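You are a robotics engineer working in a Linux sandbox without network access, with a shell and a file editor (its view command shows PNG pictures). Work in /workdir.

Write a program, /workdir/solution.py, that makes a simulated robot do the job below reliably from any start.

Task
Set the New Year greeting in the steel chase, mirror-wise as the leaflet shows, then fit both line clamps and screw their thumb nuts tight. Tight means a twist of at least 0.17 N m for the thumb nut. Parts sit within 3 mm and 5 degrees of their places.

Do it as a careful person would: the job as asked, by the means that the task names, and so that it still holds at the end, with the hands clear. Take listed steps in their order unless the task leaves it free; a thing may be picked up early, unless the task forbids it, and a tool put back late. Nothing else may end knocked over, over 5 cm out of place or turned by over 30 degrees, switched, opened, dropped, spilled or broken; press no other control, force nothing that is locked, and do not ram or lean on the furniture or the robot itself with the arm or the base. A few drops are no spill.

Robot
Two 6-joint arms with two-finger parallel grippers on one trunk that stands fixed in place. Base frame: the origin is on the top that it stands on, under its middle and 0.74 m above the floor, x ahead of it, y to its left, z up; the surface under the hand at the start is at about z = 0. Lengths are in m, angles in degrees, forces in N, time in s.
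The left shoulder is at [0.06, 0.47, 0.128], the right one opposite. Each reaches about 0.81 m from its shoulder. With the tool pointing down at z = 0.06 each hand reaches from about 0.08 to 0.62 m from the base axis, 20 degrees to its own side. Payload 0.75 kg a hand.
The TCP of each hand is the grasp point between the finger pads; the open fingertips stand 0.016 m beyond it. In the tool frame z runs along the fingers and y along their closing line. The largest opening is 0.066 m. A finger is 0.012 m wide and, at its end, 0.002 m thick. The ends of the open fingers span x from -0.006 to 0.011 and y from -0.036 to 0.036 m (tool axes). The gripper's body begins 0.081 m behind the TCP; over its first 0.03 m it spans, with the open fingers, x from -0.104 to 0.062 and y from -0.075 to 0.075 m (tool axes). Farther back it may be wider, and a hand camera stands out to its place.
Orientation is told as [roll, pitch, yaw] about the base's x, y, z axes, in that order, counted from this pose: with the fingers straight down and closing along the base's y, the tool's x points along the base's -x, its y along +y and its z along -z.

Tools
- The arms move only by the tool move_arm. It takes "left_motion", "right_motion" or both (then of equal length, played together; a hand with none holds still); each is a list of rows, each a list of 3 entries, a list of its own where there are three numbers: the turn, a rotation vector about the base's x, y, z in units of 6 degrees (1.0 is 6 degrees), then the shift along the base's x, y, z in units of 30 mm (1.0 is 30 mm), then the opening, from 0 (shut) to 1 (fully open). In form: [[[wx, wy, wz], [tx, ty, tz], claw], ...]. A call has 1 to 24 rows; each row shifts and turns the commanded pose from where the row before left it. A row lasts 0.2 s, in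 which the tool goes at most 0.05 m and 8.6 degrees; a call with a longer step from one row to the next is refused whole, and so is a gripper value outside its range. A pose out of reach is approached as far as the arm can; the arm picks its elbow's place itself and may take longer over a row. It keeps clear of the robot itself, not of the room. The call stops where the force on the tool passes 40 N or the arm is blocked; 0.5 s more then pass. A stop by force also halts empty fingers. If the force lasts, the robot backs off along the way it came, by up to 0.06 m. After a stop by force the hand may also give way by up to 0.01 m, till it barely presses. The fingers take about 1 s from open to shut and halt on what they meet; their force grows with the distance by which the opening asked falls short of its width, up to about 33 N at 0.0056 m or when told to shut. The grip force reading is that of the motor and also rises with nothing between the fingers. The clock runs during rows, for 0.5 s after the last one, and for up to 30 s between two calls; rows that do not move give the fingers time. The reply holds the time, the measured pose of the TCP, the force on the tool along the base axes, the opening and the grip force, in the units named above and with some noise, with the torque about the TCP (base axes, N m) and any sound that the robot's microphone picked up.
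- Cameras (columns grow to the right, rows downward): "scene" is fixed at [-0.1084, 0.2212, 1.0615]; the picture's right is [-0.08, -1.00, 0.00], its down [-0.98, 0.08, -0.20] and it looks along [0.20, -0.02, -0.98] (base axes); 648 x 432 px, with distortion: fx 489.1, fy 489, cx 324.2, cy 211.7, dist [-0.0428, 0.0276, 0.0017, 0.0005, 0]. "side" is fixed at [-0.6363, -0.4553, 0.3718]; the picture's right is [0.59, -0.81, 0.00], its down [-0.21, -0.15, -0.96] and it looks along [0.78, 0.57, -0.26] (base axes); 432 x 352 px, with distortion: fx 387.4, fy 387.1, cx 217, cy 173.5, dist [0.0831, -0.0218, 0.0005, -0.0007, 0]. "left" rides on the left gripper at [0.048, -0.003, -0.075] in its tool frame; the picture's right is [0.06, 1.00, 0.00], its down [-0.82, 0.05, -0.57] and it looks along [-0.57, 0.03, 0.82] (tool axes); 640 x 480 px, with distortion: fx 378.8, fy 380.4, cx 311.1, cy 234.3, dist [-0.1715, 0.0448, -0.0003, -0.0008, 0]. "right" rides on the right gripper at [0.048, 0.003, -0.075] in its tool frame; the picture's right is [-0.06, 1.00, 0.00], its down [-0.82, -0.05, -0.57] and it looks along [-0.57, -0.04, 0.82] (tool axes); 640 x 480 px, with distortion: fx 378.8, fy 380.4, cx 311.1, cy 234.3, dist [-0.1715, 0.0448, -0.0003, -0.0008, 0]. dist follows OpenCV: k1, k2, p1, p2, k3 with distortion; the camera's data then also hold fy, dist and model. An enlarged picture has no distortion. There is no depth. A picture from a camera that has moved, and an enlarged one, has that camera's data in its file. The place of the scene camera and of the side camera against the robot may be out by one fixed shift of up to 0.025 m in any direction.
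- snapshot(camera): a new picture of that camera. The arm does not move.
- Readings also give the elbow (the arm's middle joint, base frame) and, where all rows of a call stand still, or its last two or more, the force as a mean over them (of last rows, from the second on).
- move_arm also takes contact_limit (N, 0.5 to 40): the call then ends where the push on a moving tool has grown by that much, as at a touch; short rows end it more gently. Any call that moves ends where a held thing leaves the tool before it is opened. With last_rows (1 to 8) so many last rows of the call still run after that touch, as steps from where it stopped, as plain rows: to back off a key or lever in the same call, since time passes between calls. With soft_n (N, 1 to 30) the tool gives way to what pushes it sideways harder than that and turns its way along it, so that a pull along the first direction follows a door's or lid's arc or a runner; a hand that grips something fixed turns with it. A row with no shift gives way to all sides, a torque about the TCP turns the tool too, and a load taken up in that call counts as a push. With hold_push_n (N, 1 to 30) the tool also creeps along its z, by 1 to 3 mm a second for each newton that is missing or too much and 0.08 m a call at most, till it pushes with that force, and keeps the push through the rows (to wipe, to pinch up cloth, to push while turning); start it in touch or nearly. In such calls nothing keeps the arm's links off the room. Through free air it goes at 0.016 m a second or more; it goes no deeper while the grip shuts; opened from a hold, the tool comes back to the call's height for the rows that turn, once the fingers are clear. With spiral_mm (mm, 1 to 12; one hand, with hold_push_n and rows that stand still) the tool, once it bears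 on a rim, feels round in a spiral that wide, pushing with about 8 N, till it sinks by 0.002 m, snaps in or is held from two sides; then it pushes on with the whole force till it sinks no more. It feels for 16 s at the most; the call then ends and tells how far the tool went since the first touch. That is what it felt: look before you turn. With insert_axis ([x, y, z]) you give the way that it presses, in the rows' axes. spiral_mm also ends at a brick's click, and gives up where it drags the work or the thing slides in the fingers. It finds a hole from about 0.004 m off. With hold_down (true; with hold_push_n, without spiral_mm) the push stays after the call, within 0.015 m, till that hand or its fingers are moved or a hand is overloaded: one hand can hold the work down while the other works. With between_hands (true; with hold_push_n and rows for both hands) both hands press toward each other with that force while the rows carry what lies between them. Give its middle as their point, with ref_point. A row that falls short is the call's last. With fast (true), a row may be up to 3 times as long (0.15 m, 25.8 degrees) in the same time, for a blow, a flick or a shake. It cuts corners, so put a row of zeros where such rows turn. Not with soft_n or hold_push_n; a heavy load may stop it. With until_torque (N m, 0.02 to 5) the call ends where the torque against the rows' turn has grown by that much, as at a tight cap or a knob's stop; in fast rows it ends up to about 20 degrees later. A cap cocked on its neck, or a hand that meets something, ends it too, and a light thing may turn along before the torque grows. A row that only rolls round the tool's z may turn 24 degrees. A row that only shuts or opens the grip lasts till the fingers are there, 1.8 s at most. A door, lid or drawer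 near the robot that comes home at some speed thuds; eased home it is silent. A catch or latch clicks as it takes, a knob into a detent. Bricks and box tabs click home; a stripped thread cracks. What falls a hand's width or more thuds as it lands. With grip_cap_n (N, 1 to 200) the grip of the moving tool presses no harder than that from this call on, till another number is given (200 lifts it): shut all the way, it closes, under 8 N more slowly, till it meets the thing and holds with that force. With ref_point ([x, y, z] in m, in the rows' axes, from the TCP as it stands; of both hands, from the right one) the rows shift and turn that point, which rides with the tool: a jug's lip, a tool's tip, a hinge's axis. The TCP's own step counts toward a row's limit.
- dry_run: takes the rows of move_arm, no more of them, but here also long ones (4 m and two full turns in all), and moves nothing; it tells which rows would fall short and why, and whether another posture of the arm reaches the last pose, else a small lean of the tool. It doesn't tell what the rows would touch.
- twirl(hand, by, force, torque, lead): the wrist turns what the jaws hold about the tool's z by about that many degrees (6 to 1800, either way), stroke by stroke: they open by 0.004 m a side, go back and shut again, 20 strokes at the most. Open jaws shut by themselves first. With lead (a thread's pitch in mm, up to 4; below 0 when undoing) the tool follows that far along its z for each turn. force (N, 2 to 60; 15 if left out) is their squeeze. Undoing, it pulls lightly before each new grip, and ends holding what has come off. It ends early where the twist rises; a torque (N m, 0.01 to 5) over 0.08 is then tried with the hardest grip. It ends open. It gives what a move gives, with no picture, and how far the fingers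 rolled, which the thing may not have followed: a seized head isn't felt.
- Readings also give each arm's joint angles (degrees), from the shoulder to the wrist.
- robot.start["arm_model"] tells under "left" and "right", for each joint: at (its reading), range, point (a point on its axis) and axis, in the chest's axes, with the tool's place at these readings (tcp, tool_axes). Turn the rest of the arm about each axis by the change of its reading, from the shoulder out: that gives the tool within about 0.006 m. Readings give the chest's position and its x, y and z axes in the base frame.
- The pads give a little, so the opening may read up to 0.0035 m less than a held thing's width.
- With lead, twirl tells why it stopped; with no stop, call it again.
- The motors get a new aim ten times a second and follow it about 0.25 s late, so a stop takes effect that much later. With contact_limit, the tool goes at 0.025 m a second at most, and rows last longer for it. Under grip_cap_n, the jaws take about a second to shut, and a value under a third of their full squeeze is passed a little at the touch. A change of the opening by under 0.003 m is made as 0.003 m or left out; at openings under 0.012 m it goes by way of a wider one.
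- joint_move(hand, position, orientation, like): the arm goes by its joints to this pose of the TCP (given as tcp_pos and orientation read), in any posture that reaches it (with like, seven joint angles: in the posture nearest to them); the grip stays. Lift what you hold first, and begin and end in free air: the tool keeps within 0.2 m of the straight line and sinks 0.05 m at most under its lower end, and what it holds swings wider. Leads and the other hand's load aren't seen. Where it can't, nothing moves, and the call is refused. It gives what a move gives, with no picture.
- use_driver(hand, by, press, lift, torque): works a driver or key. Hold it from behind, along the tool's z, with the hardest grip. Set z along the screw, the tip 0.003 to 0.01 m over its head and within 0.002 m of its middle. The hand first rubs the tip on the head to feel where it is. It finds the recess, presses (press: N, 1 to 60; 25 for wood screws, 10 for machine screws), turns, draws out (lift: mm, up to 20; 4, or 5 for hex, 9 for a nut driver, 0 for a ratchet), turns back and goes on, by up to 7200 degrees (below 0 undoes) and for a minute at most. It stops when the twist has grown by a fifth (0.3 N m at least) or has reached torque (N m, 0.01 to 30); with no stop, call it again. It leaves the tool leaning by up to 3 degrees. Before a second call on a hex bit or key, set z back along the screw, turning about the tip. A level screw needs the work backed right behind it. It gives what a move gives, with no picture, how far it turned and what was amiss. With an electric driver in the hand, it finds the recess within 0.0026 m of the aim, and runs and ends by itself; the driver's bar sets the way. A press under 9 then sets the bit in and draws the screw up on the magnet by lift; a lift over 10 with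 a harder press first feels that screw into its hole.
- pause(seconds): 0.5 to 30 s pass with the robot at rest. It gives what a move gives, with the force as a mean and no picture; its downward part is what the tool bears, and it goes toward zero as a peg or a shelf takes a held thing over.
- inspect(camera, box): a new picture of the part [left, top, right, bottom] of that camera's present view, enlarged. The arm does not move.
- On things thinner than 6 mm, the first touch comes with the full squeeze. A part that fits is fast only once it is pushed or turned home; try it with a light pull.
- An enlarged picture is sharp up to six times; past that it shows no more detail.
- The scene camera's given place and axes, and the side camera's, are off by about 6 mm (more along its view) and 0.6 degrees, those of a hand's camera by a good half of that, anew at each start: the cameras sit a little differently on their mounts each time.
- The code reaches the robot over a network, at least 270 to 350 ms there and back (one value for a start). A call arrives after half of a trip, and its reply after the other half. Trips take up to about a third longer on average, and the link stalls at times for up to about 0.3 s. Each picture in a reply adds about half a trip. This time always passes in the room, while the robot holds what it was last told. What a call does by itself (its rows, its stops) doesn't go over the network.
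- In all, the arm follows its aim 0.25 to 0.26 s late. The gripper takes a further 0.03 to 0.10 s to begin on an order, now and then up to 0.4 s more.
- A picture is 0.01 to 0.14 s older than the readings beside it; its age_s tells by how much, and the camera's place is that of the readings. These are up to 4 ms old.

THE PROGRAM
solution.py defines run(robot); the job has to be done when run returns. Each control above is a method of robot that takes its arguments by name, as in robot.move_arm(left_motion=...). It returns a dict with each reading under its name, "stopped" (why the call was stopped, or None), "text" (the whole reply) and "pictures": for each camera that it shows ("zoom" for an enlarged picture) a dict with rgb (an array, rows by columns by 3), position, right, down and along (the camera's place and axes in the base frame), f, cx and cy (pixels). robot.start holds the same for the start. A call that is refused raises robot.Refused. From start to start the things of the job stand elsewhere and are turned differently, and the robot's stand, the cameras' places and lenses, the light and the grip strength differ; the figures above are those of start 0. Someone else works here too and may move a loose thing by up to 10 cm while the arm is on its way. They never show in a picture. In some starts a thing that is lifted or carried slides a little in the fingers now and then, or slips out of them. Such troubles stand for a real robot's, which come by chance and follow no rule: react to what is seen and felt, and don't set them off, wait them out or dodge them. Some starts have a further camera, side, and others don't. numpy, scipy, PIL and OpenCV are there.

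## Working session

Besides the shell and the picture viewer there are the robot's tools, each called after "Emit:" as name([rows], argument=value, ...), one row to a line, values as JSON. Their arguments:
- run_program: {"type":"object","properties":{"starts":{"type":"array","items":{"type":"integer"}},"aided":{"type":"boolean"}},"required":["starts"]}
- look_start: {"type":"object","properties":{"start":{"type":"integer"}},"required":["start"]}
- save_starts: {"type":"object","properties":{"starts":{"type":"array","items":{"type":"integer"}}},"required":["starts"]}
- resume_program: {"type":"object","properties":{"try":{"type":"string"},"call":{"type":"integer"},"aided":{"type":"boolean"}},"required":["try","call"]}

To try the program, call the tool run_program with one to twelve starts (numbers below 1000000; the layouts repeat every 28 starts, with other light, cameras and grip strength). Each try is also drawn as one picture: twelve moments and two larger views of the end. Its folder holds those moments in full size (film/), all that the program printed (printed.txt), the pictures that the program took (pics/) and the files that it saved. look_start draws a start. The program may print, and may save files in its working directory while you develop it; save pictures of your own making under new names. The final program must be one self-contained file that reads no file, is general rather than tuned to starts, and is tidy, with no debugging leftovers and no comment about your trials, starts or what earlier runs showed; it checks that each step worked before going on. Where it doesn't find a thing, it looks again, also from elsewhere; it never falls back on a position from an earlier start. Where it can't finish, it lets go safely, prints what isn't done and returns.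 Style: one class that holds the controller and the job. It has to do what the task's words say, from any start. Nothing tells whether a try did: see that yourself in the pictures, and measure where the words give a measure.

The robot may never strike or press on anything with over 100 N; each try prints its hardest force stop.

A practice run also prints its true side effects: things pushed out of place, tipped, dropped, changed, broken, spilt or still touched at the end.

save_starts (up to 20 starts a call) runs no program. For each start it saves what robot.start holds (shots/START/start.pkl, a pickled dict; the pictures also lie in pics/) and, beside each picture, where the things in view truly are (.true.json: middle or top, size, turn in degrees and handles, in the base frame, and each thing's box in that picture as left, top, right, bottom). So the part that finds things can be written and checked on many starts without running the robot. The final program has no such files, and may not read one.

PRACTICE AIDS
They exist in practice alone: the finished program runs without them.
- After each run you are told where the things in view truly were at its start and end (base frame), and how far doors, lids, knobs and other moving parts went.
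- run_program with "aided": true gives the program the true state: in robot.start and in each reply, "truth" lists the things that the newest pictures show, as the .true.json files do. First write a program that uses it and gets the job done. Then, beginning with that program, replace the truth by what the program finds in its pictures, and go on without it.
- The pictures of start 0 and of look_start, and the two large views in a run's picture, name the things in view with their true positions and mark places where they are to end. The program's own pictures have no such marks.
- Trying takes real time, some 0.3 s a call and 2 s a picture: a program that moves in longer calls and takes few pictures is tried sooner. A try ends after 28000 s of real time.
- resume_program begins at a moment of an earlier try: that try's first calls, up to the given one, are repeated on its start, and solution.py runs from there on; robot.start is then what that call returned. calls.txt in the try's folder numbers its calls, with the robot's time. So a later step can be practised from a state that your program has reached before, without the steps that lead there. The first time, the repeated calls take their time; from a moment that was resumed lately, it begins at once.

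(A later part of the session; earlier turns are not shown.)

```bash
cd /workdir && wc -l src/*.py dev/*.py dev/*.sh && cat src/a_head.py
```

```text
   283 src/a_head.py
   491 src/b_core.py
   525 src/c_job.py
     2 src/d_run.py
    74 dev/ba.py
    33 dev/ba2.py
    41 dev/base0.py
    11 dev/coarse.py
    69 dev/exp1.py
    87 dev/exp2.py
   113 dev/exp3.py
    24 dev/exp4.py
    96 dev/exp5.py
   125 dev/exp6.py
   137 dev/exp7.py
    40 dev/exp8.py
    19 dev/fake.py
    45 dev/fing.py
    43 dev/fing2.py
     8 dev/four.py
    80 dev/geo.py
    26 dev/glyph0.py
    46 dev/glyph1.py
    40 dev/glyph2.py
    23 dev/k1.py
    10 dev/k2.py
    10 dev/k3.py
    12 dev/k4.py
     6 dev/lay.py
    21 dev/lib.py
    15 dev/mont.py
    14 dev/plot.py
    22 dev/reach.py
    13 dev/sheet.py
    30 dev/spot1.py
    31 dev/spot2.py
    18 dev/spot3.py
    71 dev/tail.py
   116 dev/tail2.py
    31 dev/tray1.py
     7 dev/build.sh
     3 dev/notes.sh
  2911 total
"""Set "HAPPY 2027" mirror-wise in the chase, fit both line clamps and tighten their nuts.

Lengths are in millimetres and poses are 4x4 matrices. A thing's frame lies in the middle of its
foot, x along the line of type and y toward the head of the letter.

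One Kalman filter holds the joint offsets of both arms, the seats of the hand cameras and the poses
of all things. It is fed by fitting known outlines to the edges in the hand cameras' pictures.
"""
import re
from types import SimpleNamespace as Record

import cv2
import numpy as np
from scipy.linalg import block_diag
from scipy.spatial.transform import Rotation

# The two lines, each from the closed end of its slot; `way` is the side of that end along x.
LINES = (Record(y=21.0, way=1, kinds=("space", "H", "A", "P", "P", "Y", "space")),
         Record(y=-21.0, way=-1, kinds=("star", "7", "2", "0", "2", "star")))
NUT_TORQUE = 0.17

CHASE_TOP, SLOT_FLOOR, SLOT_HALF, SLOT_END, SLOT_BACK = 15.0, 8.0, 9.5, 51.0, 97.0
STUD_X, STUD_TOP, PITCH = 86.0, 29.0, 1.0
NUT_START, NUT_SEAT = 26.5, 20.0
FELT, DEPTH, CLAMP_HOLE = 7.0, 17.7, 12.3
SIZES = {"chase": (210.0, 92.0, CHASE_TOP), "space": (9.8, DEPTH, 19.0),
         "clamp": (45.5, DEPTH, 12.0), "nut": (24.6, 24.6, 8.0)}
WIDTHS = {"H": 17.0, "A": 17.5, "P": 14.3, "Y": 16.2, "star": 22.8, "2": 13.6, "0": 13.9,
          "7": 12.9, "6": 14.7, "R": 15.2, "V": 18.0}
SIZES.update({kind: (width, DEPTH, 23.0) for kind, width in WIDTHS.items()})
PIECES = [kind for kind in SIZES if kind != "chase"]
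REPEATS = {"H": 180, "0": 180, "space": 180, "nut": 10}  # degrees after which a piece looks the same
GRIP_DEPTHS = {"space": 9.0, "clamp": 6.0, "nut": 6.0, **dict.fromkeys(WIDTHS, 11.0)}

# Outlines of the raised, mirrored faces; the face lies to the left, and "/" begins a counter.
GLYPHS = {
    "H": "-7.1,7.2 -7.1,-7.2 -3.5,-7.2 -3.5,-1 3.5,-1 3.5,-7.2 7.1,-7.2 7.1,7.2 3.5,7.2 3.5,1.5 "
         "-3.5,1.5 -3.5,7.2",
    "A": "-1.9,7.2 -7.35,-7.2 -4.25,-7.2 -2.8,-3.5 2.8,-3.5 4.25,-7.2 7.35,-7.2 1.9,7.2 / "
         "0,4.9 2.1,-1.2 -2.1,-1.2",
    "P": "-4.3,6.2 -5.3,5.1 -5.8,3.4 -5.7,1.4 -4.9,-.4 -3.6,-1.5 -2,-2.1 2.75,-2.1 2.75,-7.2 "
         "5.75,-7.2 5.75,7.2 -1.5,7.2 -3.1,6.9 / "
         "2.75,4.8 2.75,.2 -1,.2 -2.2,.8 -2.8,2.1 -2.7,3.6 -2,4.4 -.8,4.8",
    "Y": "-6.75,7.2 -1.55,-1.3 -1.55,-7.2 1.55,-7.2 1.55,-1.3 6.75,7.2 3.55,7.2 0,1.2 -3.55,7.2",
    "star": "-7.55,1.8 -3.15,-1.8 -4.7,-7.15 0,-4.05 4.7,-7.15 3.15,-1.8 7.55,1.8 1.95,2 0,7.2 "
            "-1.95,2",
    "2": "-3.4,6.5 -4.5,5.5 -5.1,4.2 -5,1.8 -3.7,-.1 .4,-3.2 1.7,-4.8 -5.35,-4.8 -5.35,-7.2 "
         "5.35,-7.2 5.35,-5.2 4.5,-3.7 2.4,-1.6 -1.2,1.4 -2.1,3 -1.7,4.2 -.4,4.9 1.3,4.6 2.2,3 "
         "5.25,3.1 4.7,5.1 3.2,6.6 1.3,7.2 -1.6,7.1",
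    "0": "0,7.25 -2.6,6.75 -4.25,5.5 -5.2,3.5 -5.6,0 -5.2,-3.5 -4.15,-5.5 -2.5,-6.75 0,-7.25 "
         "2.5,-6.75 4.15,-5.5 5.2,-3.5 5.6,0 5.2,3.5 4.25,5.5 2.6,6.75 / "
         "0,5.1 1.3,4.7 2.05,3.4 2.35,0 2.05,-3.4 1.3,-4.6 0,-5 -1.3,-4.6 -2.05,-3.4 -2.35,0 "
         "-2.05,3.4 -1.3,4.7",
    "7": "-5.05,7.2 -5.05,4.9 -2.7,1.2 -1.3,-1.6 -.45,-4.2 -.15,-7.2 2.85,-7.2 2.6,-4.4 1.75,-1.7 "
         ".55,.6 -2.25,4.85 5.05,4.85 5.05,7.2",
    "6": "-2.2,7 -4.4,6 -5.4,4 -2.4,3.6 -1.2,4.9 .9,4.8 2.3,3.2 2.6,.7 -.2,2 -3.8,1.4 -5.7,-.8 "
         "-5.8,-3.8 -3.8,-6.4 -.6,-7.2 3.2,-6.4 5.5,-3.4 5.9,1.4 4.4,5.2 1.6,7 / "
         "-.8,-.1 1.5,-.4 2.4,-2.2 1.8,-4.2 0,-5 -2,-4.2 -2.5,-2",
    "R": "-3.9,6.4 -5.2,4.7 -5.5,2.1 -4.6,.2 -2.6,-1.2 -6.1,-7.2 -3.1,-7.2 .1,-1.7 3.25,-1.7 "
         "3.25,-7.2 6.1,-7.2 6.1,7.2 -1.3,7.2 / -2.5,3.8 -1.1,4.8 3.25,4.8 3.25,.6 -1.3,.6 -2.7,2.1",
    "V": "-7.6,7.2 -1.75,-7.2 1.75,-7.2 7.6,7.2 4.1,7.2 0,-4.6 -4.1,7.2",
}

# What grows toward the inside of an outline, as a mix of red, green and blue; "any" has no sign.
COLOURS = {"light": (.58, .58, .58), "dark": (-.58, -.58, -.58), "red": (1, -.5, -.5),
           "steel": (-.5, -.5, 1), "blue": (-1, 0, 1), "green": (-1, 1, 0), "any": (0, 0, 0)}

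# The gripper, in the tool frame. Finger edges: outer, tip, tip and back, for a shut +y finger.
FULL_OPENING, WRIST = 66.0, 200.0
TIP = np.array([3.5, 0.0, 15.3])
FINGER_EDGES = (((14.2, 15.7, -14), (8.7, 1.6, 15.5)), ((9.5, 0, 15.37), (-1, -.11, 15.2)),
                ((-1, -.11, 15.2), (-11.9, 2.96, -14)))
FINGER_COVER = ((11, -1, 17), (-2, -1, 17), (-26, 4, -40), (-15, 60, -45), (14, 75, -30),
                (17, 22, -22), (11, 3, 17))
DOWN = np.diag([-1.0, 1.0, -1.0, 1.0])
JOINTS = [0, 1, 3, 4, 5, 6]
DEGREE = np.pi / 180
CARRY, STROKE = 85.0, 320.0

# The points of the table that a survey may have to look at.
TABLE = np.mgrid[-140:660:20, -560:580:20].reshape(2, -1).T.astype(float)

# Where to try next, as x, y and turn, when a thing has landed on the rim of its slot or on its stud.
ACROSS = [(0, side * far, side * twist) for far, twist in ((2, 0), (3.5, 0), (2, 2), (2, -2)) for side in (1, -1)]
AROUND = [((2 + leg / 6) * np.cos(leg), (2 + leg / 6) * np.sin(leg), 0) for leg in range(19)]


def shift(x=0.0, y=0.0, z=0.0):
    pose = np.eye(4)
    pose[:3, 3] = x, y, z
    return pose


def step_pose(step):
    """The pose that a shift and a rotation vector stand for."""
    pose = shift(*step[:3])
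    pose[:3, :3] = cv2.Rodrigues(np.array(step[3:], float))[0]
    return pose


def pose_step(pose):
    return np.r_[pose[:3, 3], Rotation.from_matrix(pose[:3, :3]).as_rotvec()]


def turn(axis, degrees):
    return step_pose(np.eye(6)[3 + "xyz".index(axis)] * degrees * DEGREE)


def frame(axes, position):
    """A pose from three roughly square axes and a position."""
    left, _, right = np.linalg.svd(np.array(axes, float).T)
    pose = shift(*position)
    pose[:3, :3] = left @ right
    return pose


def invert(pose):
    return np.linalg.inv(pose)


def apply(pose, points):
    return np.asarray(points, float) @ pose[:3, :3].T + pose[:3, 3]


def adjoint(pose):
    axes = pose[:3, :3]
    return np.block([[axes, np.cross(pose[:3, 3], axes.T).T], [np.zeros((3, 3)), axes]])


def difference(pose, other):
    """The shift and the turn about base axes that lead from `other` to `pose`."""
    return np.r_[pose[:3, 3] - other[:3, 3], pose_step(pose @ invert(other))[3:]]


def displaced(pose, step):
    moved = step_pose(np.r_[0, 0, 0, step[3:]]) @ pose
    moved[:3, 3] = pose[:3, 3] + step[:3]
    return moved


def bearing(vector):
    return np.degrees(np.arctan2(vector[1], vector[0]))


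def wrap(degrees):
    return (degrees + 180) % 360 - 180


def distances(points, others):
    """How far each of `points` lies from the nearest of `others`, seen from above."""
    others = np.reshape(others, (-1, 2))
    return np.linalg.norm(np.asarray(points)[..., None, :2] - others, axis=-1).min(-1, initial=1000)


def spread(shifts, degrees):
    return np.r_[np.broadcast_to(shifts, 3), np.broadcast_to(degrees, 3) * DEGREE]


def rectangle(x0, x1, y0, y1):
    return np.array([(x0, y0), (x1, y0), (x1, y1), (x0, y1)], float)


def circle(x, radius):
    angles = np.arange(24) * np.pi / 12
    return np.c_[x + radius * np.cos(angles), radius * np.sin(angles)]


def box_corners(size):
    foot = rectangle(-size[0] / 2, size[0] / 2, -size[1] / 2, size[1] / 2)
    return np.r_[np.c_[foot, np.zeros(4)], np.c_[foot, np.full(4, size[2])]]


def outline(polygon, z, colour, spacing, weight=1.0, near=1.0):
    """Edge samples round a polygon: point, tangent, colour, weight, and weight on the near side."""
    samples = []
    for start, end in zip(polygon, np.roll(polygon, -1, 0)):
        length = np.linalg.norm(end - start)
        count = max(1, round(length / spacing))
        for part in (np.arange(count) + .5) / count:
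            samples.append([*(start + part * (end - start)), z, *((end - start) / length), 0,
                            *COLOURS[colour], weight, weight * near])
    return samples


def make_shape(samples, size):
    samples = np.array(samples)
    return Record(points=samples[:, :3], tangents=samples[:, 3:6], colours=samples[:, 6:9],
                  weights=samples[:, 9], near=samples[:, 10], size=np.array(size))


def glyph_loops(kind):
    return [np.array([corner.split(",") for corner in loop.split()], float) for loop in GLYPHS[kind].split("/")]


def glyph_picture(kind, half, cell):
    fine = np.zeros((4 * (2 * half + 1),) * 2, np.float32)
    cv2.fillPoly(fine, [np.round((loop / cell + half) * 4 + 1.5).astype(np.int32) for loop in glyph_loops(kind)], 1)
    return cv2.GaussianBlur(cv2.resize(fine, None, fx=.25, fy=.25, interpolation=cv2.INTER_AREA), (0, 0), 1)


def shape_of(kind):
    """The edges by which a thing is known, all in the plane of its top."""
    width, depth, top = SIZES[kind]
    rim = rectangle(-width / 2, width / 2, -depth / 2, depth / 2)
    if kind == "chase":
        samples = outline(rim, top, "steel", 3)
        samples += outline(rectangle(-90, 90, -42.55, -36.5), top, "red", 3)
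        for line in LINES:
            ends = sorted((line.way * SLOT_END, -line.way * SLOT_BACK))
            slot = rectangle(*ends, line.y - SLOT_HALF, line.y + SLOT_HALF)
            samples += outline(slot, top, "any", 3, .2)
    elif kind == "clamp":
        samples = outline(rim, top, "blue", 1.5, near=0) + outline(rim, top, "any", 3, .3)
        samples += outline(circle(CLAMP_HOLE, 3.7)[::-1], top, "light", 1, near=.4)
    elif kind == "nut":
        samples = outline(circle(0, width / 2 - .3), top, "any", 1.5, .5)
        samples += outline(circle(0, 3.3), top, "any", 1, 1.5)
    elif kind == "space":
        samples = outline(rim - .15 * np.sign(rim), top, "any", 1)
    else:
        samples = []
        for polygon in glyph_loops(kind):
            samples += outline(polygon, top, "light", 1.2, near=.15)
        samples += outline(rim, top - 2.2, "any", 2, .3, near=.3)
    return make_shape(samples, SIZES[kind])


def finger_shape(opening):
    """The edges of both fingertips as the hand's camera sees them against the table."""
    samples = []
    for side in (-1, 1):
        for edge in FINGER_EDGES:
            start, end = (np.array(edge) + (0, opening / 2, 0)) * (1, side, 1)
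            tangent = side * (end - start) / np.linalg.norm(end - start)
            samples += [[*(start + part * (end - start)), *tangent, *COLOURS["dark"], 1, 1]
                        for part in np.linspace(.12, .88, 10)]
    return make_shape(samples, (0, 0, 0))


def project(picture, points):
    """Pixels of points that are given in the camera's frame."""
    depth = np.maximum(points[..., 2], 1.0)
    x, y = points[..., 0] / depth, points[..., 1] / depth
    k1, k2, p1, p2, k3 = picture.dist
    r2 = np.minimum(x * x + y * y, 2.0)
    gain = 1 + r2 * (k1 + r2 * (k2 + r2 * k3))
    return np.stack([x * gain + 2 * p1 * x * y + p2 * (r2 + 2 * x * x),
                     y * gain + p1 * (r2 + 2 * y * y) + 2 * p2 * x * y], -1) * picture.focal + picture.centre


def sample(image, pixels, outside=None):
    grid = pixels.reshape(len(pixels), -1, 2).astype(np.float32)
    border = cv2.BORDER_REPLICATE if outside is None else cv2.BORDER_CONSTANT
    values = cv2.remap(image, grid, None, cv2.INTER_LINEAR, borderMode=border, borderValue=outside or 0)
    return values.reshape(pixels.shape[:-1] + image.shape[2:])


def cover(mask, pixels):
    cv2.fillPoly(mask, [np.round(np.clip(pixels, -3000, 3000)).astype(np.int32)], 0)


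def is_felt(colours):
    red, green, blue = np.moveaxis(colours, -1, 0)
    return (green > 1.15 * red + 1) & (green > 1.02 * blue)


def job_steps():
    """All types, then the clamps, then the nuts, each with its place in the chase."""
    types, clamps, nuts = [], [], []
    for number, line in enumerate(LINES, 1):
        edge, before = SLOT_END, None
        for kind in line.kinds:
            edge -= SIZES[kind][0] + .2
            place = shift(line.way * (edge + SIZES[kind][0] / 2), line.y, SLOT_FLOOR)
            types.append(Record(kind=kind, line=line, number=number, place=place, before=before, thing=None))
            before = types[-1]
        stud = shift(-line.way * STUD_X, line.y) @ turn("z", 90 + 90 * line.way)
        for steps, kind, place in ((clamps, "clamp", stud @ shift(-CLAMP_HOLE, 0, SLOT_FLOOR)),
                                   (nuts, "nut", stud @ shift(z=NUT_START))):
            steps.append(Record(kind=kind, line=line, number=number, place=place, before=before, thing=None))
    return types + clamps + nuts
```

```bash
cd /workdir && cat src/b_core.py
```

```text
class Typesetter:
    """The controller and the job."""

    class Setback(Exception):
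        """A step did not work out; it may be tried again after a new look."""

    def __init__(self, robot):
        self.robot = robot
        self.shapes = {kind: shape_of(kind) for kind in SIZES}
        self.covariance = np.zeros((0, 0))
        self.unknowns = []
        self.things = []
        self.chase = self.new_thing("chase", np.eye(4), spread(1, 1))
        self.steps = job_steps()
        self.done = 0
        self.felt = np.zeros(len(TABLE), bool)
        self.vacated, self.last_seen = [], []
        self.arms = [self.new_arm("left", 1), self.new_arm("right", -1)]
        self.take_readings(robot.start)
        for arm in self.arms:
            arm.aim = arm.goal = arm.reading

    # ------------------------------------------------------------------ estimation

    def unknown(self, value, sigma):
        """Add six numbers to the filter: joint offsets, or the error of a pose."""
        count = len(self.covariance)
        self.covariance = block_diag(self.covariance, np.diag(sigma ** 2))
        self.unknowns.append(Record(value=value, rows=slice(count, count + 6)))
        return self.unknowns[-1]

    def fade(self, unknown, keep, sigma):
        """Keep that share of what is known about an unknown and let the rest lapse to `sigma`."""
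        self.covariance[unknown.rows] *= keep
        self.covariance[:, unknown.rows] *= keep
        self.covariance[unknown.rows, unknown.rows] += (1 - keep ** 2) * np.diag(sigma ** 2)

    def loosen(self, thing, sigma):
        """Allow for a thing's having shifted by about `sigma`."""
        self.covariance[thing.pose.rows, thing.pose.rows] += np.diag(sigma ** 2)

    def restart(self, thing, pose, sigma, carrier=None):
        """A thing is now at `pose`: in the base frame, or in that of the arm or the chase that carries it."""
        thing.pose.value, thing.carrier = pose, carrier
        self.fade(thing.pose, 0, sigma)

    def new_thing(self, kind, pose, sigma):
        thing = Record(kind=kind, size=np.array(SIZES[kind]), pose=self.unknown(pose, sigma), carrier=None,
                       misses=0)
        self.things.append(thing)
        return thing

    def new_arm(self, name, side):
        model = self.robot.start["arm_model"][name]
        chest = np.array(self.robot.start["chest position"])
        axes = np.array(model["axis"])[JOINTS]
        points = (np.array(model["point"])[JOINTS] + chest) * 1000
        along, right = np.array([-.574, .0345 * side, .818]), np.array([.06 * side, .9982, 0])
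        seat = frame([right, np.cross(along, right), along], (48, -2.4 * side, -75))
        return Record(name=name, side=side, shoulder=points[1], points=points,
                      axes=axes / np.linalg.norm(axes, axis=1, keepdims=True),
                      zero=np.radians(model["at"])[JOINTS],
                      home=frame(model["tool_axes"], (np.array(model["tcp"]) + chest) * 1000),
                      offsets=self.unknown(np.zeros(6), np.radians([.9, .5, .5, 2.5, 2.0, 2.5])),
                      seat=self.unknown(seat, spread(4, .25)),
                      play=self.unknown(np.eye(4), spread(.5, .15)),
                      reading=None, lag=np.zeros(6), claw=FULL_OPENING, parked=False, calibrated=False)

    @staticmethod
    def kinematics(arm, joints):
        """The tool's pose, and the twist of each joint in the base frame."""
        pose, twists = np.eye(4), []
        for axis, point, angle in zip(arm.axes, arm.points, joints - arm.zero):
            direction = pose[:3, :3] @ axis
            twists.append(np.r_[np.cross(apply(pose, point), direction), direction])
            pose = pose @ shift(*point) @ step_pose(np.r_[0, 0, 0, axis * angle]) @ shift(*-point)
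        return pose @ arm.home, np.array(twists).T

    def joints_for(self, arm, pose):
        azimuth = bearing(pose[:3, 3] - arm.shoulder)
        roll = wrap(bearing(-pose[:3, 0]) - azimuth)
        joints = np.radians([-arm.side * azimuth, 20, 90, 0, 70, arm.side * roll])
        scale = spread(1, 1 / DEGREE * WRIST)
        for _ in range(12):
            reached, twists = self.kinematics(arm, joints)
            slope = scale[:, None] * (adjoint(shift(*-reached[:3, 3])) @ twists)
            error = scale * difference(pose, reached)
            joints = joints + np.clip(np.linalg.solve(slope.T @ slope + 200 * np.eye(6), slope.T @ error), -.4, .4)
            if np.abs(error).max() < 2:
                break
        return joints

    def misreading(self, arm, joints):
        """What the joint offsets do to the tool's pose at these joint readings."""
        return self.kinematics(arm, joints + arm.offsets.value)[0] @ invert(self.kinematics(arm, joints)[0])

    def tool(self, arm):
        """Where the tool truly is, as far as is known."""
        return self.misreading(arm, arm.joints) @ arm.reading @ arm.play.value

    def where(self, thing):
        if thing.carrier is None:
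            return thing.pose.value
        return (self.where(self.chase) if thing.carrier is self.chase else self.tool(thing.carrier)) @ thing.pose.value

    def held(self, arm):
        return next((thing for thing in self.things if thing.carrier is arm), None)

    def loose(self):
        return [thing for thing in self.things if thing.carrier is None and thing is not self.chase]

    def in_chase(self, thing):
        return invert(self.where(self.chase)) @ self.where(thing)

    def take_readings(self, reply):
        for arm in self.arms:
            reading = shift(*np.array(reply[arm.name + "_tcp_pos"]) * 1000)
            reading[:3, :3] = Rotation.from_euler("xyz", reply[arm.name + "_orientation"], True).as_matrix()
            reading = reading @ DOWN
            if arm.reading is not None:
                moved = np.linalg.norm(difference(reading, arm.reading) * spread(1, 100 / DEGREE))
                keep = np.exp(-moved / 150)
                arm.play.value = step_pose(keep * pose_step(arm.play.value))
                self.fade(arm.play, keep, spread(.5, .15))
            arm.reading = reading
            arm.joints = np.radians(reply[arm.name + "_joint angles"])[JOINTS]
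            arm.opening = reply[arm.name + "_opening"] * 1000

    def expect(self, arm, thing):
        """A thing's pose before the hand's camera, and its slope by the unknowns. None is the tool."""
        slope = np.zeros((6, len(self.covariance)))
        in_tool = np.eye(4)
        if thing:
            slope[:, thing.pose.rows] = np.eye(6)
            in_tool = thing.pose.value
        if thing and thing.carrier is self.chase:
            slope[:, self.chase.pose.rows] = adjoint(invert(thing.pose.value))
        if thing and thing.carrier is not arm:
            in_tool = invert(self.tool(arm)) @ self.where(thing)
            slope[:, arm.play.rows] = -adjoint(invert(in_tool))
            twists = self.kinematics(arm, arm.joints + arm.offsets.value)[1]
            slope[:, arm.offsets.rows] = -adjoint(invert(self.where(thing))) @ twists
        seen = invert(arm.seat.value) @ in_tool
        slope[:, arm.seat.rows] = -adjoint(invert(seen))
        return seen, slope

    def learn(self, slope, prior, fit):
        """Take in a fit that moved an expected pose, which was uncertain by `prior`."""
        gain = self.covariance @ slope.T @ np.linalg.inv(prior)
        self.covariance -= gain @ (prior - np.linalg.inv(np.linalg.inv(prior) + fit.information)) @ gain.T
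        self.covariance = (self.covariance + self.covariance.T) / 2
        change = gain @ fit.step
        for unknown in self.unknowns:
            part = change[unknown.rows]
            unknown.value = unknown.value + part if unknown.value.ndim == 1 else unknown.value @ step_pose(part)

    # ------------------------------------------------------------------ seeing

    @staticmethod
    def as_picture(data, arm=None):
        image = cv2.GaussianBlur(data["rgb"].astype(np.float32), (0, 0), .7)
        return Record(image=image, clear=np.ones(image.shape[:2], np.float32), arm=arm,
                      focal=np.array([data["f"], data.get("fy", data["f"])]),
                      centre=np.array([data["cx"], data["cy"]]), dist=data.get("dist", (0,) * 5),
                      place=frame([data["right"], data["down"], data["along"]], np.array(data["position"]) * 1000))

    def look(self, arm):
        return self.as_picture(self.robot.snapshot(camera=arm.name)["pictures"][arm.name], arm)

    def camera(self, picture):
        return self.tool(picture.arm) @ picture.arm.seat.value if picture.arm else picture.place

    def unhidden(self, picture, thing=None):
        """The part of a picture that neither the fingers nor things in front of `thing` cover."""
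        mask, arm = picture.clear.copy(), picture.arm
        if arm:
            for side in (-1, 1):
                finger = (np.array(FINGER_COVER) + (0, arm.opening / 2, 0)) * (1, side, 1)
                cover(mask, project(picture, apply(invert(arm.seat.value), finger)))
        if thing:
            view, level = invert(self.camera(picture)), self.where(thing)[2, 3] + thing.size[2]
            for other in self.things:
                pose = self.where(other)
                if other is not self.chase and pose[2, 3] + other.size[2] > level + 2.5:
                    corners = apply(pose, box_corners(other.size + (1.5, 1.5, .5)))
                    corners[:, 2] = np.maximum(corners[:, 2], level)
                    corners = apply(view, corners)
                    if corners[:, 2].min() > 20:
                        cover(mask, cv2.convexHull(project(picture, corners).astype(np.float32))[:, 0])
        return cv2.erode(mask, np.ones((3, 3)))

    @staticmethod
    def overhead(picture, mask, plane, half, cell):
        """A plane (given before the camera) as seen from straight above, and where it is seen."""
        steps = np.arange(-half, half + 1) * cell
        points = apply(plane, np.dstack([*np.meshgrid(steps, steps), np.zeros((len(steps),) * 2)]))
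        pixels = project(picture, points)
        blur = .4 * cell * picture.focal[0] / np.linalg.norm(plane[:3, 3])
        image = cv2.GaussianBlur(picture.image, (0, 0), max(blur, .3))
        return sample(image, pixels), sample(mask, pixels, 0) * (points[..., 2] > 20)

    def search(self, picture, mask, seen, kind, reach, angles, cell):
        """Score a kind of thing at all shifts up to `reach` from `seen`; gives best scores and angles."""
        shape = self.shapes[kind]
        core = int(np.hypot(*shape.size[:2]) / 2 / cell) + 2
        image, clear = self.overhead(picture, mask, seen @ shift(z=shape.size[2]), int(reach / cell) + core, cell)
        image = cv2.GaussianBlur(image, (0, 0), .7)
        slopes = (np.gradient(image, axis=1) + 1j * np.gradient(image, axis=0)) * clear[..., None]
        floor = 1.5 + .03 * image.mean(2)
        fields = []
        for colour in np.unique(shape.colours, axis=0):
            if colour.any():
                field = slopes @ colour / np.hypot(np.abs(slopes @ colour), floor)
            else:
                field = (slopes ** 2).sum(2) / ((np.abs(slopes) ** 2).sum(2) + floor ** 2)
            fields.append((np.dstack([field.real, field.imag]).astype(np.float32),
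                           (shape.colours == colour).all(1), 1 if colour.any() else 2))
        scores = []
        for angle in angles:
            twist = np.exp(1j * angle * DEGREE)
            spots = (shape.points @ (1, 1j, 0)) * twist / cell + core * (1 + 1j)
            normals = (shape.tangents @ (1, 1j, 0)) * twist * 1j
            score = 0
            for field, chosen, power in fields:
                kernel = np.zeros((2 * core + 1,) * 2, complex)
                cells = np.round(spots.imag[chosen]).astype(int), np.round(spots.real[chosen]).astype(int)
                np.add.at(kernel, cells, normals[chosen] ** power * shape.weights[chosen])
                score = score + cv2.matchTemplate(field, np.dstack([kernel.real, kernel.imag]).astype(np.float32),
                                                  cv2.TM_CCORR)
            scores.append(score / shape.weights.sum())
        return np.max(scores, 0), np.asarray(angles)[np.argmax(scores, 0)]

    @staticmethod
    def peaks(scores, angles, cell, count, apart=8.0):
        """The best places of a search, each as its score and its pose from where the search began."""
        scores, found = scores.copy(), []
        for _ in range(count):
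            row, column = np.unravel_index(scores.argmax(), scores.shape)
            x, y = (np.array([column, row]) - len(scores) // 2) * cell
            found.append((scores[row, column], shift(x, y) @ turn("z", angles[row, column])))
            cv2.circle(scores, (int(column), int(row)), int(apart / cell), -1, -1)
        return found

    @staticmethod
    def edges(picture, mask, shape, seen, span):
        """For each edge sample: its normal, the nearest fitting edge, its weight, and if it is in view and found."""
        points = apply(seen, shape.points)
        pixels = project(picture, points)
        tangents = project(picture, apply(seen, shape.points + .1 * shape.tangents)) - pixels
        tangents /= np.linalg.norm(tangents, axis=1, keepdims=True) + 1e-12
        normals = tangents[:, ::-1] * (1, -1)
        across, along = np.arange(-span - 1.5, span + 1.6, .5), np.linspace(-2.4, 2.4, 5)
        profiles = sample(picture.image, pixels[:, None, None] + across[:, None, None] * normals[:, None, None]
                          + along[:, None] * tangents[:, None, None]).mean(2)
        rises, across = profiles[:, 4:] - profiles[:, :-4], across[3:-3]
        rises = np.where(shape.colours.any(1)[:, None], np.einsum("nsc,nc->ns", rises, shape.colours),
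                         np.linalg.norm(rises, axis=2))
        before, rise, after = rises[:, :-2], rises[:, 1:-1], rises[:, 2:]
        merit = np.where((rise >= before) & (rise >= after), rise * np.exp(-.5 * (across / span) ** 2), 0)
        best = np.arange(len(points)), merit.argmax(1)
        offsets = across[best[1]] + .25 * (before - after)[best] / np.minimum((before - 2 * rise + after)[best], -1e-6)
        eye = invert(seen)[:3, 3] - shape.points
        facing = np.cross(shape.tangents, eye)[:, 2] / np.linalg.norm(eye, axis=1)
        shown = (sample(mask, pixels[None], 0)[0] > .99) & (points[:, 2] > 20)
        weights = np.where(facing < -.08, shape.near, shape.weights) * shown
        return normals, pixels + offsets[:, None] * normals, weights, shown, np.clip(merit[best] / 8 - .4, 0, 1)

    def fit(self, picture, mask, shape, seen, expected, covariance, spans):
        """Draw an outline onto the picture's edges, starting at `seen` and held by what is expected."""
        stiffness = np.linalg.inv(covariance)
        for span in spans:
            normals, targets, weights, shown, found = self.edges(picture, mask, shape, seen, span)
            for _ in range(3):
                errors, *nudged = [((project(picture, apply(seen, shape.points + nudge)) - targets) * normals).sum(1)
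                                   for nudge in np.r_[np.zeros((1, 3)), .01 * np.eye(3)]]
                slope = (np.array(nudged) - errors).T / .01
                slope = np.c_[slope, np.cross(shape.points, slope)]
                trust = weights * found / (1 + (errors / max(.25 * span, .5)) ** 2) ** 1.5 / .7 ** 2
                information = slope.T @ (slope * trust[:, None])
                pull = slope.T @ (trust * errors) + stiffness @ pose_step(invert(expected) @ seen)
                seen = seen @ step_pose(-np.linalg.solve(information + stiffness, pull))
        step = pose_step(invert(expected) @ seen)
        return Record(seen=seen, step=step, information=information, surprise=np.sqrt(step @ stiffness @ step),
                      share=(weights * found * (np.abs(errors) < 1.2)).sum() / max(weights.sum(), 1e-6),
                      shown=np.average(shown, weights=shape.weights))

    def likeness(self, picture, mask, kind, seen):
        """How much the top inside a fitted outline looks like that kind of piece, up to 1."""
        width, depth, top = SIZES[kind]
        image, clear = self.overhead(picture, mask, seen @ shift(z=top), 24, .5)
        x, y = np.abs(np.meshgrid(*[np.arange(-24, 25) * .5] * 2))
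        inset = .4 if kind in GLYPHS else 1.0
        inside = (x < width / 2 - inset) & (y < depth / 2 - inset) & (clear > .99)
        if kind == "nut":
            inside &= np.abs(np.hypot(x, y) - 7.5) < 3
        if inside.sum() < 80:
            return 0.0
        if kind in GLYPHS:
            return np.nan_to_num(np.corrcoef(image[inside].sum(1), glyph_picture(kind, 24, .5)[inside])[0, 1])
        red, green, blue = colour = np.median(image[inside], 0)
        if kind == "clamp":
            return float(blue > 1.15 * red and blue > green)
        even = np.median(np.abs(image[inside] - colour)) < 2 + .06 * green
        return float(even and not is_felt(colour) and colour.min() > .72 * colour.max())

    def track(self, picture, thing, reach=0.0, angles=(0,), least=.6):
        """Measure a thing, if need be after a search round where it is expected; tells if it is there."""
        expected, slope = self.expect(picture.arm, thing)
        mask, seen, spans = self.unhidden(picture, thing), expected, (5, 3, 2, 2)
        if reach:
            cell = 2.0 if thing is self.chase else .7
            seen = expected @ self.peaks(*self.search(picture, mask, expected, thing.kind, reach, angles, cell),
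                                         cell, 1)[0][1]
            spans = (12, 8) + spans if thing is self.chase else spans
        # An outline that is a little too large or small passes for a nearer or farther thing.
        ray = np.r_[invert(expected)[:3, 3] - (0, 0, thing.size[2]), 0, 0, 0] * .3 / thing.size[:2].min()
        prior = slope @ self.covariance @ slope.T + np.outer(ray, ray) + np.diag(spread(.1, .05) ** 2)
        fit = self.fit(picture, mask, self.shapes[thing.kind], seen, expected, prior, spans)
        good = fit.share >= least and fit.shown > .15 and fit.surprise < 8
        if good and thing is not self.chase:
            good = self.likeness(picture, mask, thing.kind, fit.seen) > .6
        if good:
            self.learn(slope, prior, fit)
        return good

    def track_fingers(self, picture):
        """Measure how the camera sits on its hand by the fingertips in its picture."""
        expected, slope = self.expect(picture.arm, None)
        prior, shape = slope @ self.covariance @ slope.T, finger_shape(picture.arm.opening)
        fits = [self.fit(picture, picture.clear, shape, shift(x, y) @ expected, expected, prior,
                         (18, 12, 8, 5, 3, 2)) for x in (-2, 2) for y in (-4, 0, 4)]
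        fit = max(fits, key=lambda fit: fit.share)
        if fit.share > .8:
            self.learn(slope, prior, fit)
        return fit.share > .8

    def standing(self, picture, mask, kind, seen):
        """The upright pose of a fitted piece, on the felt, on the table or on the chase."""
        camera, top = self.camera(picture), SIZES[kind][2]
        pose, body = camera @ seen, np.ones(mask.shape, np.float32)
        cover(body, cv2.convexHull(project(picture, apply(seen, box_corners(SIZES[kind]))).astype(np.float32))[:, 0])
        ring = (cv2.erode(body, np.ones((5, 5))) > cv2.erode(body, np.ones((21, 21)))) & (mask > 0)
        levels = [0.0]
        if is_felt(picture.image[ring]).sum() > .3 * ring.sum():
            levels = [FELT]
        elif (np.abs((invert(self.where(self.chase)) @ pose)[:2, 3]) < self.chase.size[:2] / 2).all():
            levels = [SLOT_FLOOR, CHASE_TOP]
        level = min(levels, key=lambda level: abs(level - pose[2, 3]))
        ray = apply(pose, (0, 0, top)) - camera[:3, 3]
        foot = camera[:3, 3] + ray * (level + top - camera[2, 3]) / ray[2] - (0, 0, top)
        return shift(*foot) @ turn("z", bearing(pose[:3, 0]))

    def spot(self, picture, centre, reach):
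        """The pieces that a picture shows within reach of a point of the table."""
        mask, origin = self.unhidden(picture), invert(self.camera(picture)) @ shift(*centre[:2], FELT)
        prior, finds = np.diag(spread((2, 2, 3), (1, 1, 6)) ** 2), []
        for kind in PIECES:
            scores = self.search(picture, mask, origin, kind, reach, range(0, REPEATS.get(kind, 360), 10), 1.0)
            for score, place in self.peaks(*scores, 1.0, 8):
                if score < .5:
                    break
                fit = self.fit(picture, mask, self.shapes[kind], origin @ place, origin @ place, prior, (4, 3, 2, 2))
                likeness = self.likeness(picture, mask, kind, fit.seen)
                if fit.shown > .85 and fit.share > (.85 if kind == "space" else .7) and likeness > .75:
                    finds.append(Record(kind=kind, merit=score * likeness ** 2 - .3 * (kind == "space"),
                                        pose=self.standing(picture, mask, kind, fit.seen)))
        kept = []
        for find in sorted(finds, key=lambda find: -find.merit):
            if distances(find.pose[:3, 3], [other.pose[:2, 3] for other in kept]) > 10:
                kept.append(find)
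        return kept

    # ------------------------------------------------------------------ moving

    def command_for(self, arm, goal):
        """What has to be commanded for the tool to come to `goal`."""
        joints = self.joints_for(arm, goal) - arm.offsets.value
        return displaced(invert(self.misreading(arm, joints)) @ goal @ invert(arm.play.value), arm.lag)

    @staticmethod
    def path(arm, start, end, pace):
        """Poses from `start` to `end` that sweep round the shoulder and keep the wrist within its range."""
        ends, leans = [], []
        for pose in (start, end):
            out, heading = pose[:3, 3] - arm.shoulder, bearing(-pose[:3, 0])
            ends.append(np.array([np.hypot(*out[:2]), bearing(out), out[2], wrap(heading - bearing(out))]))
            leans.append(turn("z", -heading) @ pose)
        change, lean = ends[1] - ends[0], difference(leans[1], leans[0])[3:]
        length = np.linalg.norm(change[:3] * (1, max(ends[0][0], ends[1][0]) * DEGREE, 1))
        count = int(max(length / pace, (abs(change[1] + change[3]) + np.linalg.norm(lean) / DEGREE) / 8.3)) + 1
        poses = []
        for part in np.linspace(0, 1, count + 1):
            radius, azimuth, height, roll = ends[0] + part * change
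            poses.append(turn("z", azimuth + roll) @ step_pose(np.r_[0, 0, 0, part * lean]) @ leans[0])
            poses[-1][:3, 3] = arm.shoulder + apply(turn("z", azimuth), (radius, 0, height))
        return poses

    @staticmethod
    def row(arm, step):
        return [(step[3:] / DEGREE / 6).tolist(), (step[:3] / 30).tolist(), arm.claw / FULL_OPENING]

    def play(self, arm, poses, **options):
        """Command poses, one a row; tells by the reply whether the stop that `options` ask for came."""
        rows = [self.row(arm, difference(after, before)) for before, after in zip([arm.aim] + poses, poses)]
        arm.aim, arm.parked = poses[-1], False
        for first in range(0, len(rows), 24):
            reply = self.robot.move_arm(**{arm.name + "_motion": rows[first:first + 24]}, **options)
            self.take_readings(reply)
            if reply["stopped"]:
                arm.aim, arm.goal = arm.reading, self.tool(arm)
                break
        if self.held(arm) and arm.opening < 6:
            raise self.Setback(f"the {self.held(arm).kind} slipped out")
        if reply["stopped"] and not (options and "torque" in reply["stopped"]):
            raise self.Setback(reply["stopped"])
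        return reply

    def move(self, arm, *goals, pace=15.0, rest=0):
        """Go through true tool poses, `pace` millimetres a row, and stand still for `rest` rows."""
        poses = [arm.aim]
        for goal in goals:
            poses += self.path(arm, poses[-1], self.command_for(arm, goal), pace)[1:]
        arm.goal = goals[-1]
        return self.play(arm, poses[1:] + poses[-1:] * rest)

    def descend(self, arm, goal, heights):
        """Come down to `goal` through free air in stages, making up for the arm's lag at each."""
        for height in heights:
            self.move(arm, shift(z=height) @ goal, pace=10)
            error = difference(arm.goal, self.tool(arm))
            if np.linalg.norm(error[:3]) > 20:
                self.rise(arm)
                self.jump(arm, arm.goal)
                raise self.Setback(f"the {arm.name} arm fell short")
            arm.lag = np.clip(arm.lag + .8 * error, -spread(15, 4), spread(15, 4))

    def jump(self, arm, goal):
        """Go by the joints, which also tells for certain what the arm's command is."""
        aim = self.command_for(arm, goal)
        angles = Rotation.from_matrix((aim @ DOWN)[:3, :3]).as_euler("xyz", True)
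        like = np.insert(np.degrees(self.joints_for(arm, aim)), 2, 0)
        self.take_readings(self.robot.joint_move(hand=arm.name, position=(aim[:3, 3] / 1000).tolist(),
                                                 orientation=angles.tolist(), like=like.tolist()))
        arm.aim, arm.goal = aim, goal

    def grip(self, arm, opening):
        arm.claw = opening
        self.play(arm, [arm.aim])

    def rise(self, arm, height=CARRY):
        if arm.goal[2, 3] < height - 1:
            self.move(arm, shift(z=height - arm.goal[2, 3]) @ arm.goal)

    def park(self, arm):
        if not arm.parked:
            self.rise(arm, 150)
            self.jump(arm, shift(330, 440 * arm.side, 160) @ DOWN)
            arm.parked = True

    def make_room(self, arm):
        self.park(self.arms[arm is self.arms[0]])

    def travel(self, arm, goal):
        """Go to `goal`, or above it, at a height that clears everything on the table."""
        self.make_room(arm)
        self.rise(arm)
        self.move(arm, shift(z=max(CARRY - goal[2, 3], 0)) @ goal, pace=30 if self.held(arm) else 45)

    def strain(self, arm, goal):
        """How awkward it is for an arm to come down to a pose; infinite beyond the joints' ranges."""
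        wrist = apply(goal, (0, 0, -WRIST)) + (0, 0, max(CARRY - goal[2, 3], 0)) - arm.shoulder
        roll = abs(wrap(bearing(-goal[:3, 0]) - bearing(goal[:3, 3] - arm.shoulder)))
        if np.linalg.norm(wrist) > 592 or roll > 166:
            return np.inf
        return (max(np.linalg.norm(wrist) - 530, 0) / 20 + max(210 - np.hypot(*wrist[:2]), 0) / 40
                + max(roll - 90, 0) / 60)

    def reaches(self, arm, *goals):
        """Ask the robot whether the arm gets down to these poses without meeting itself."""
        if max(self.strain(arm, goal) for goal in goals) == np.inf:
            return False
        self.make_room(arm)
        rows, start = [], arm.aim
        for goal in goals:
            for end in (self.command_for(arm, shift(z=height) @ goal) for height in (30, -4)):
                poses = self.path(arm, start, end, 1000)
                rows.append(self.row(arm, sum(map(difference, poses[1:], poses))))
                start = end
        short = re.search(r"short: row ([\d, ]+)", self.robot.dry_run(**{arm.name + "_motion": rows})["text"])
        return not short or all(int(row) % 2 for row in re.findall(r"\d+", short[1]))
```

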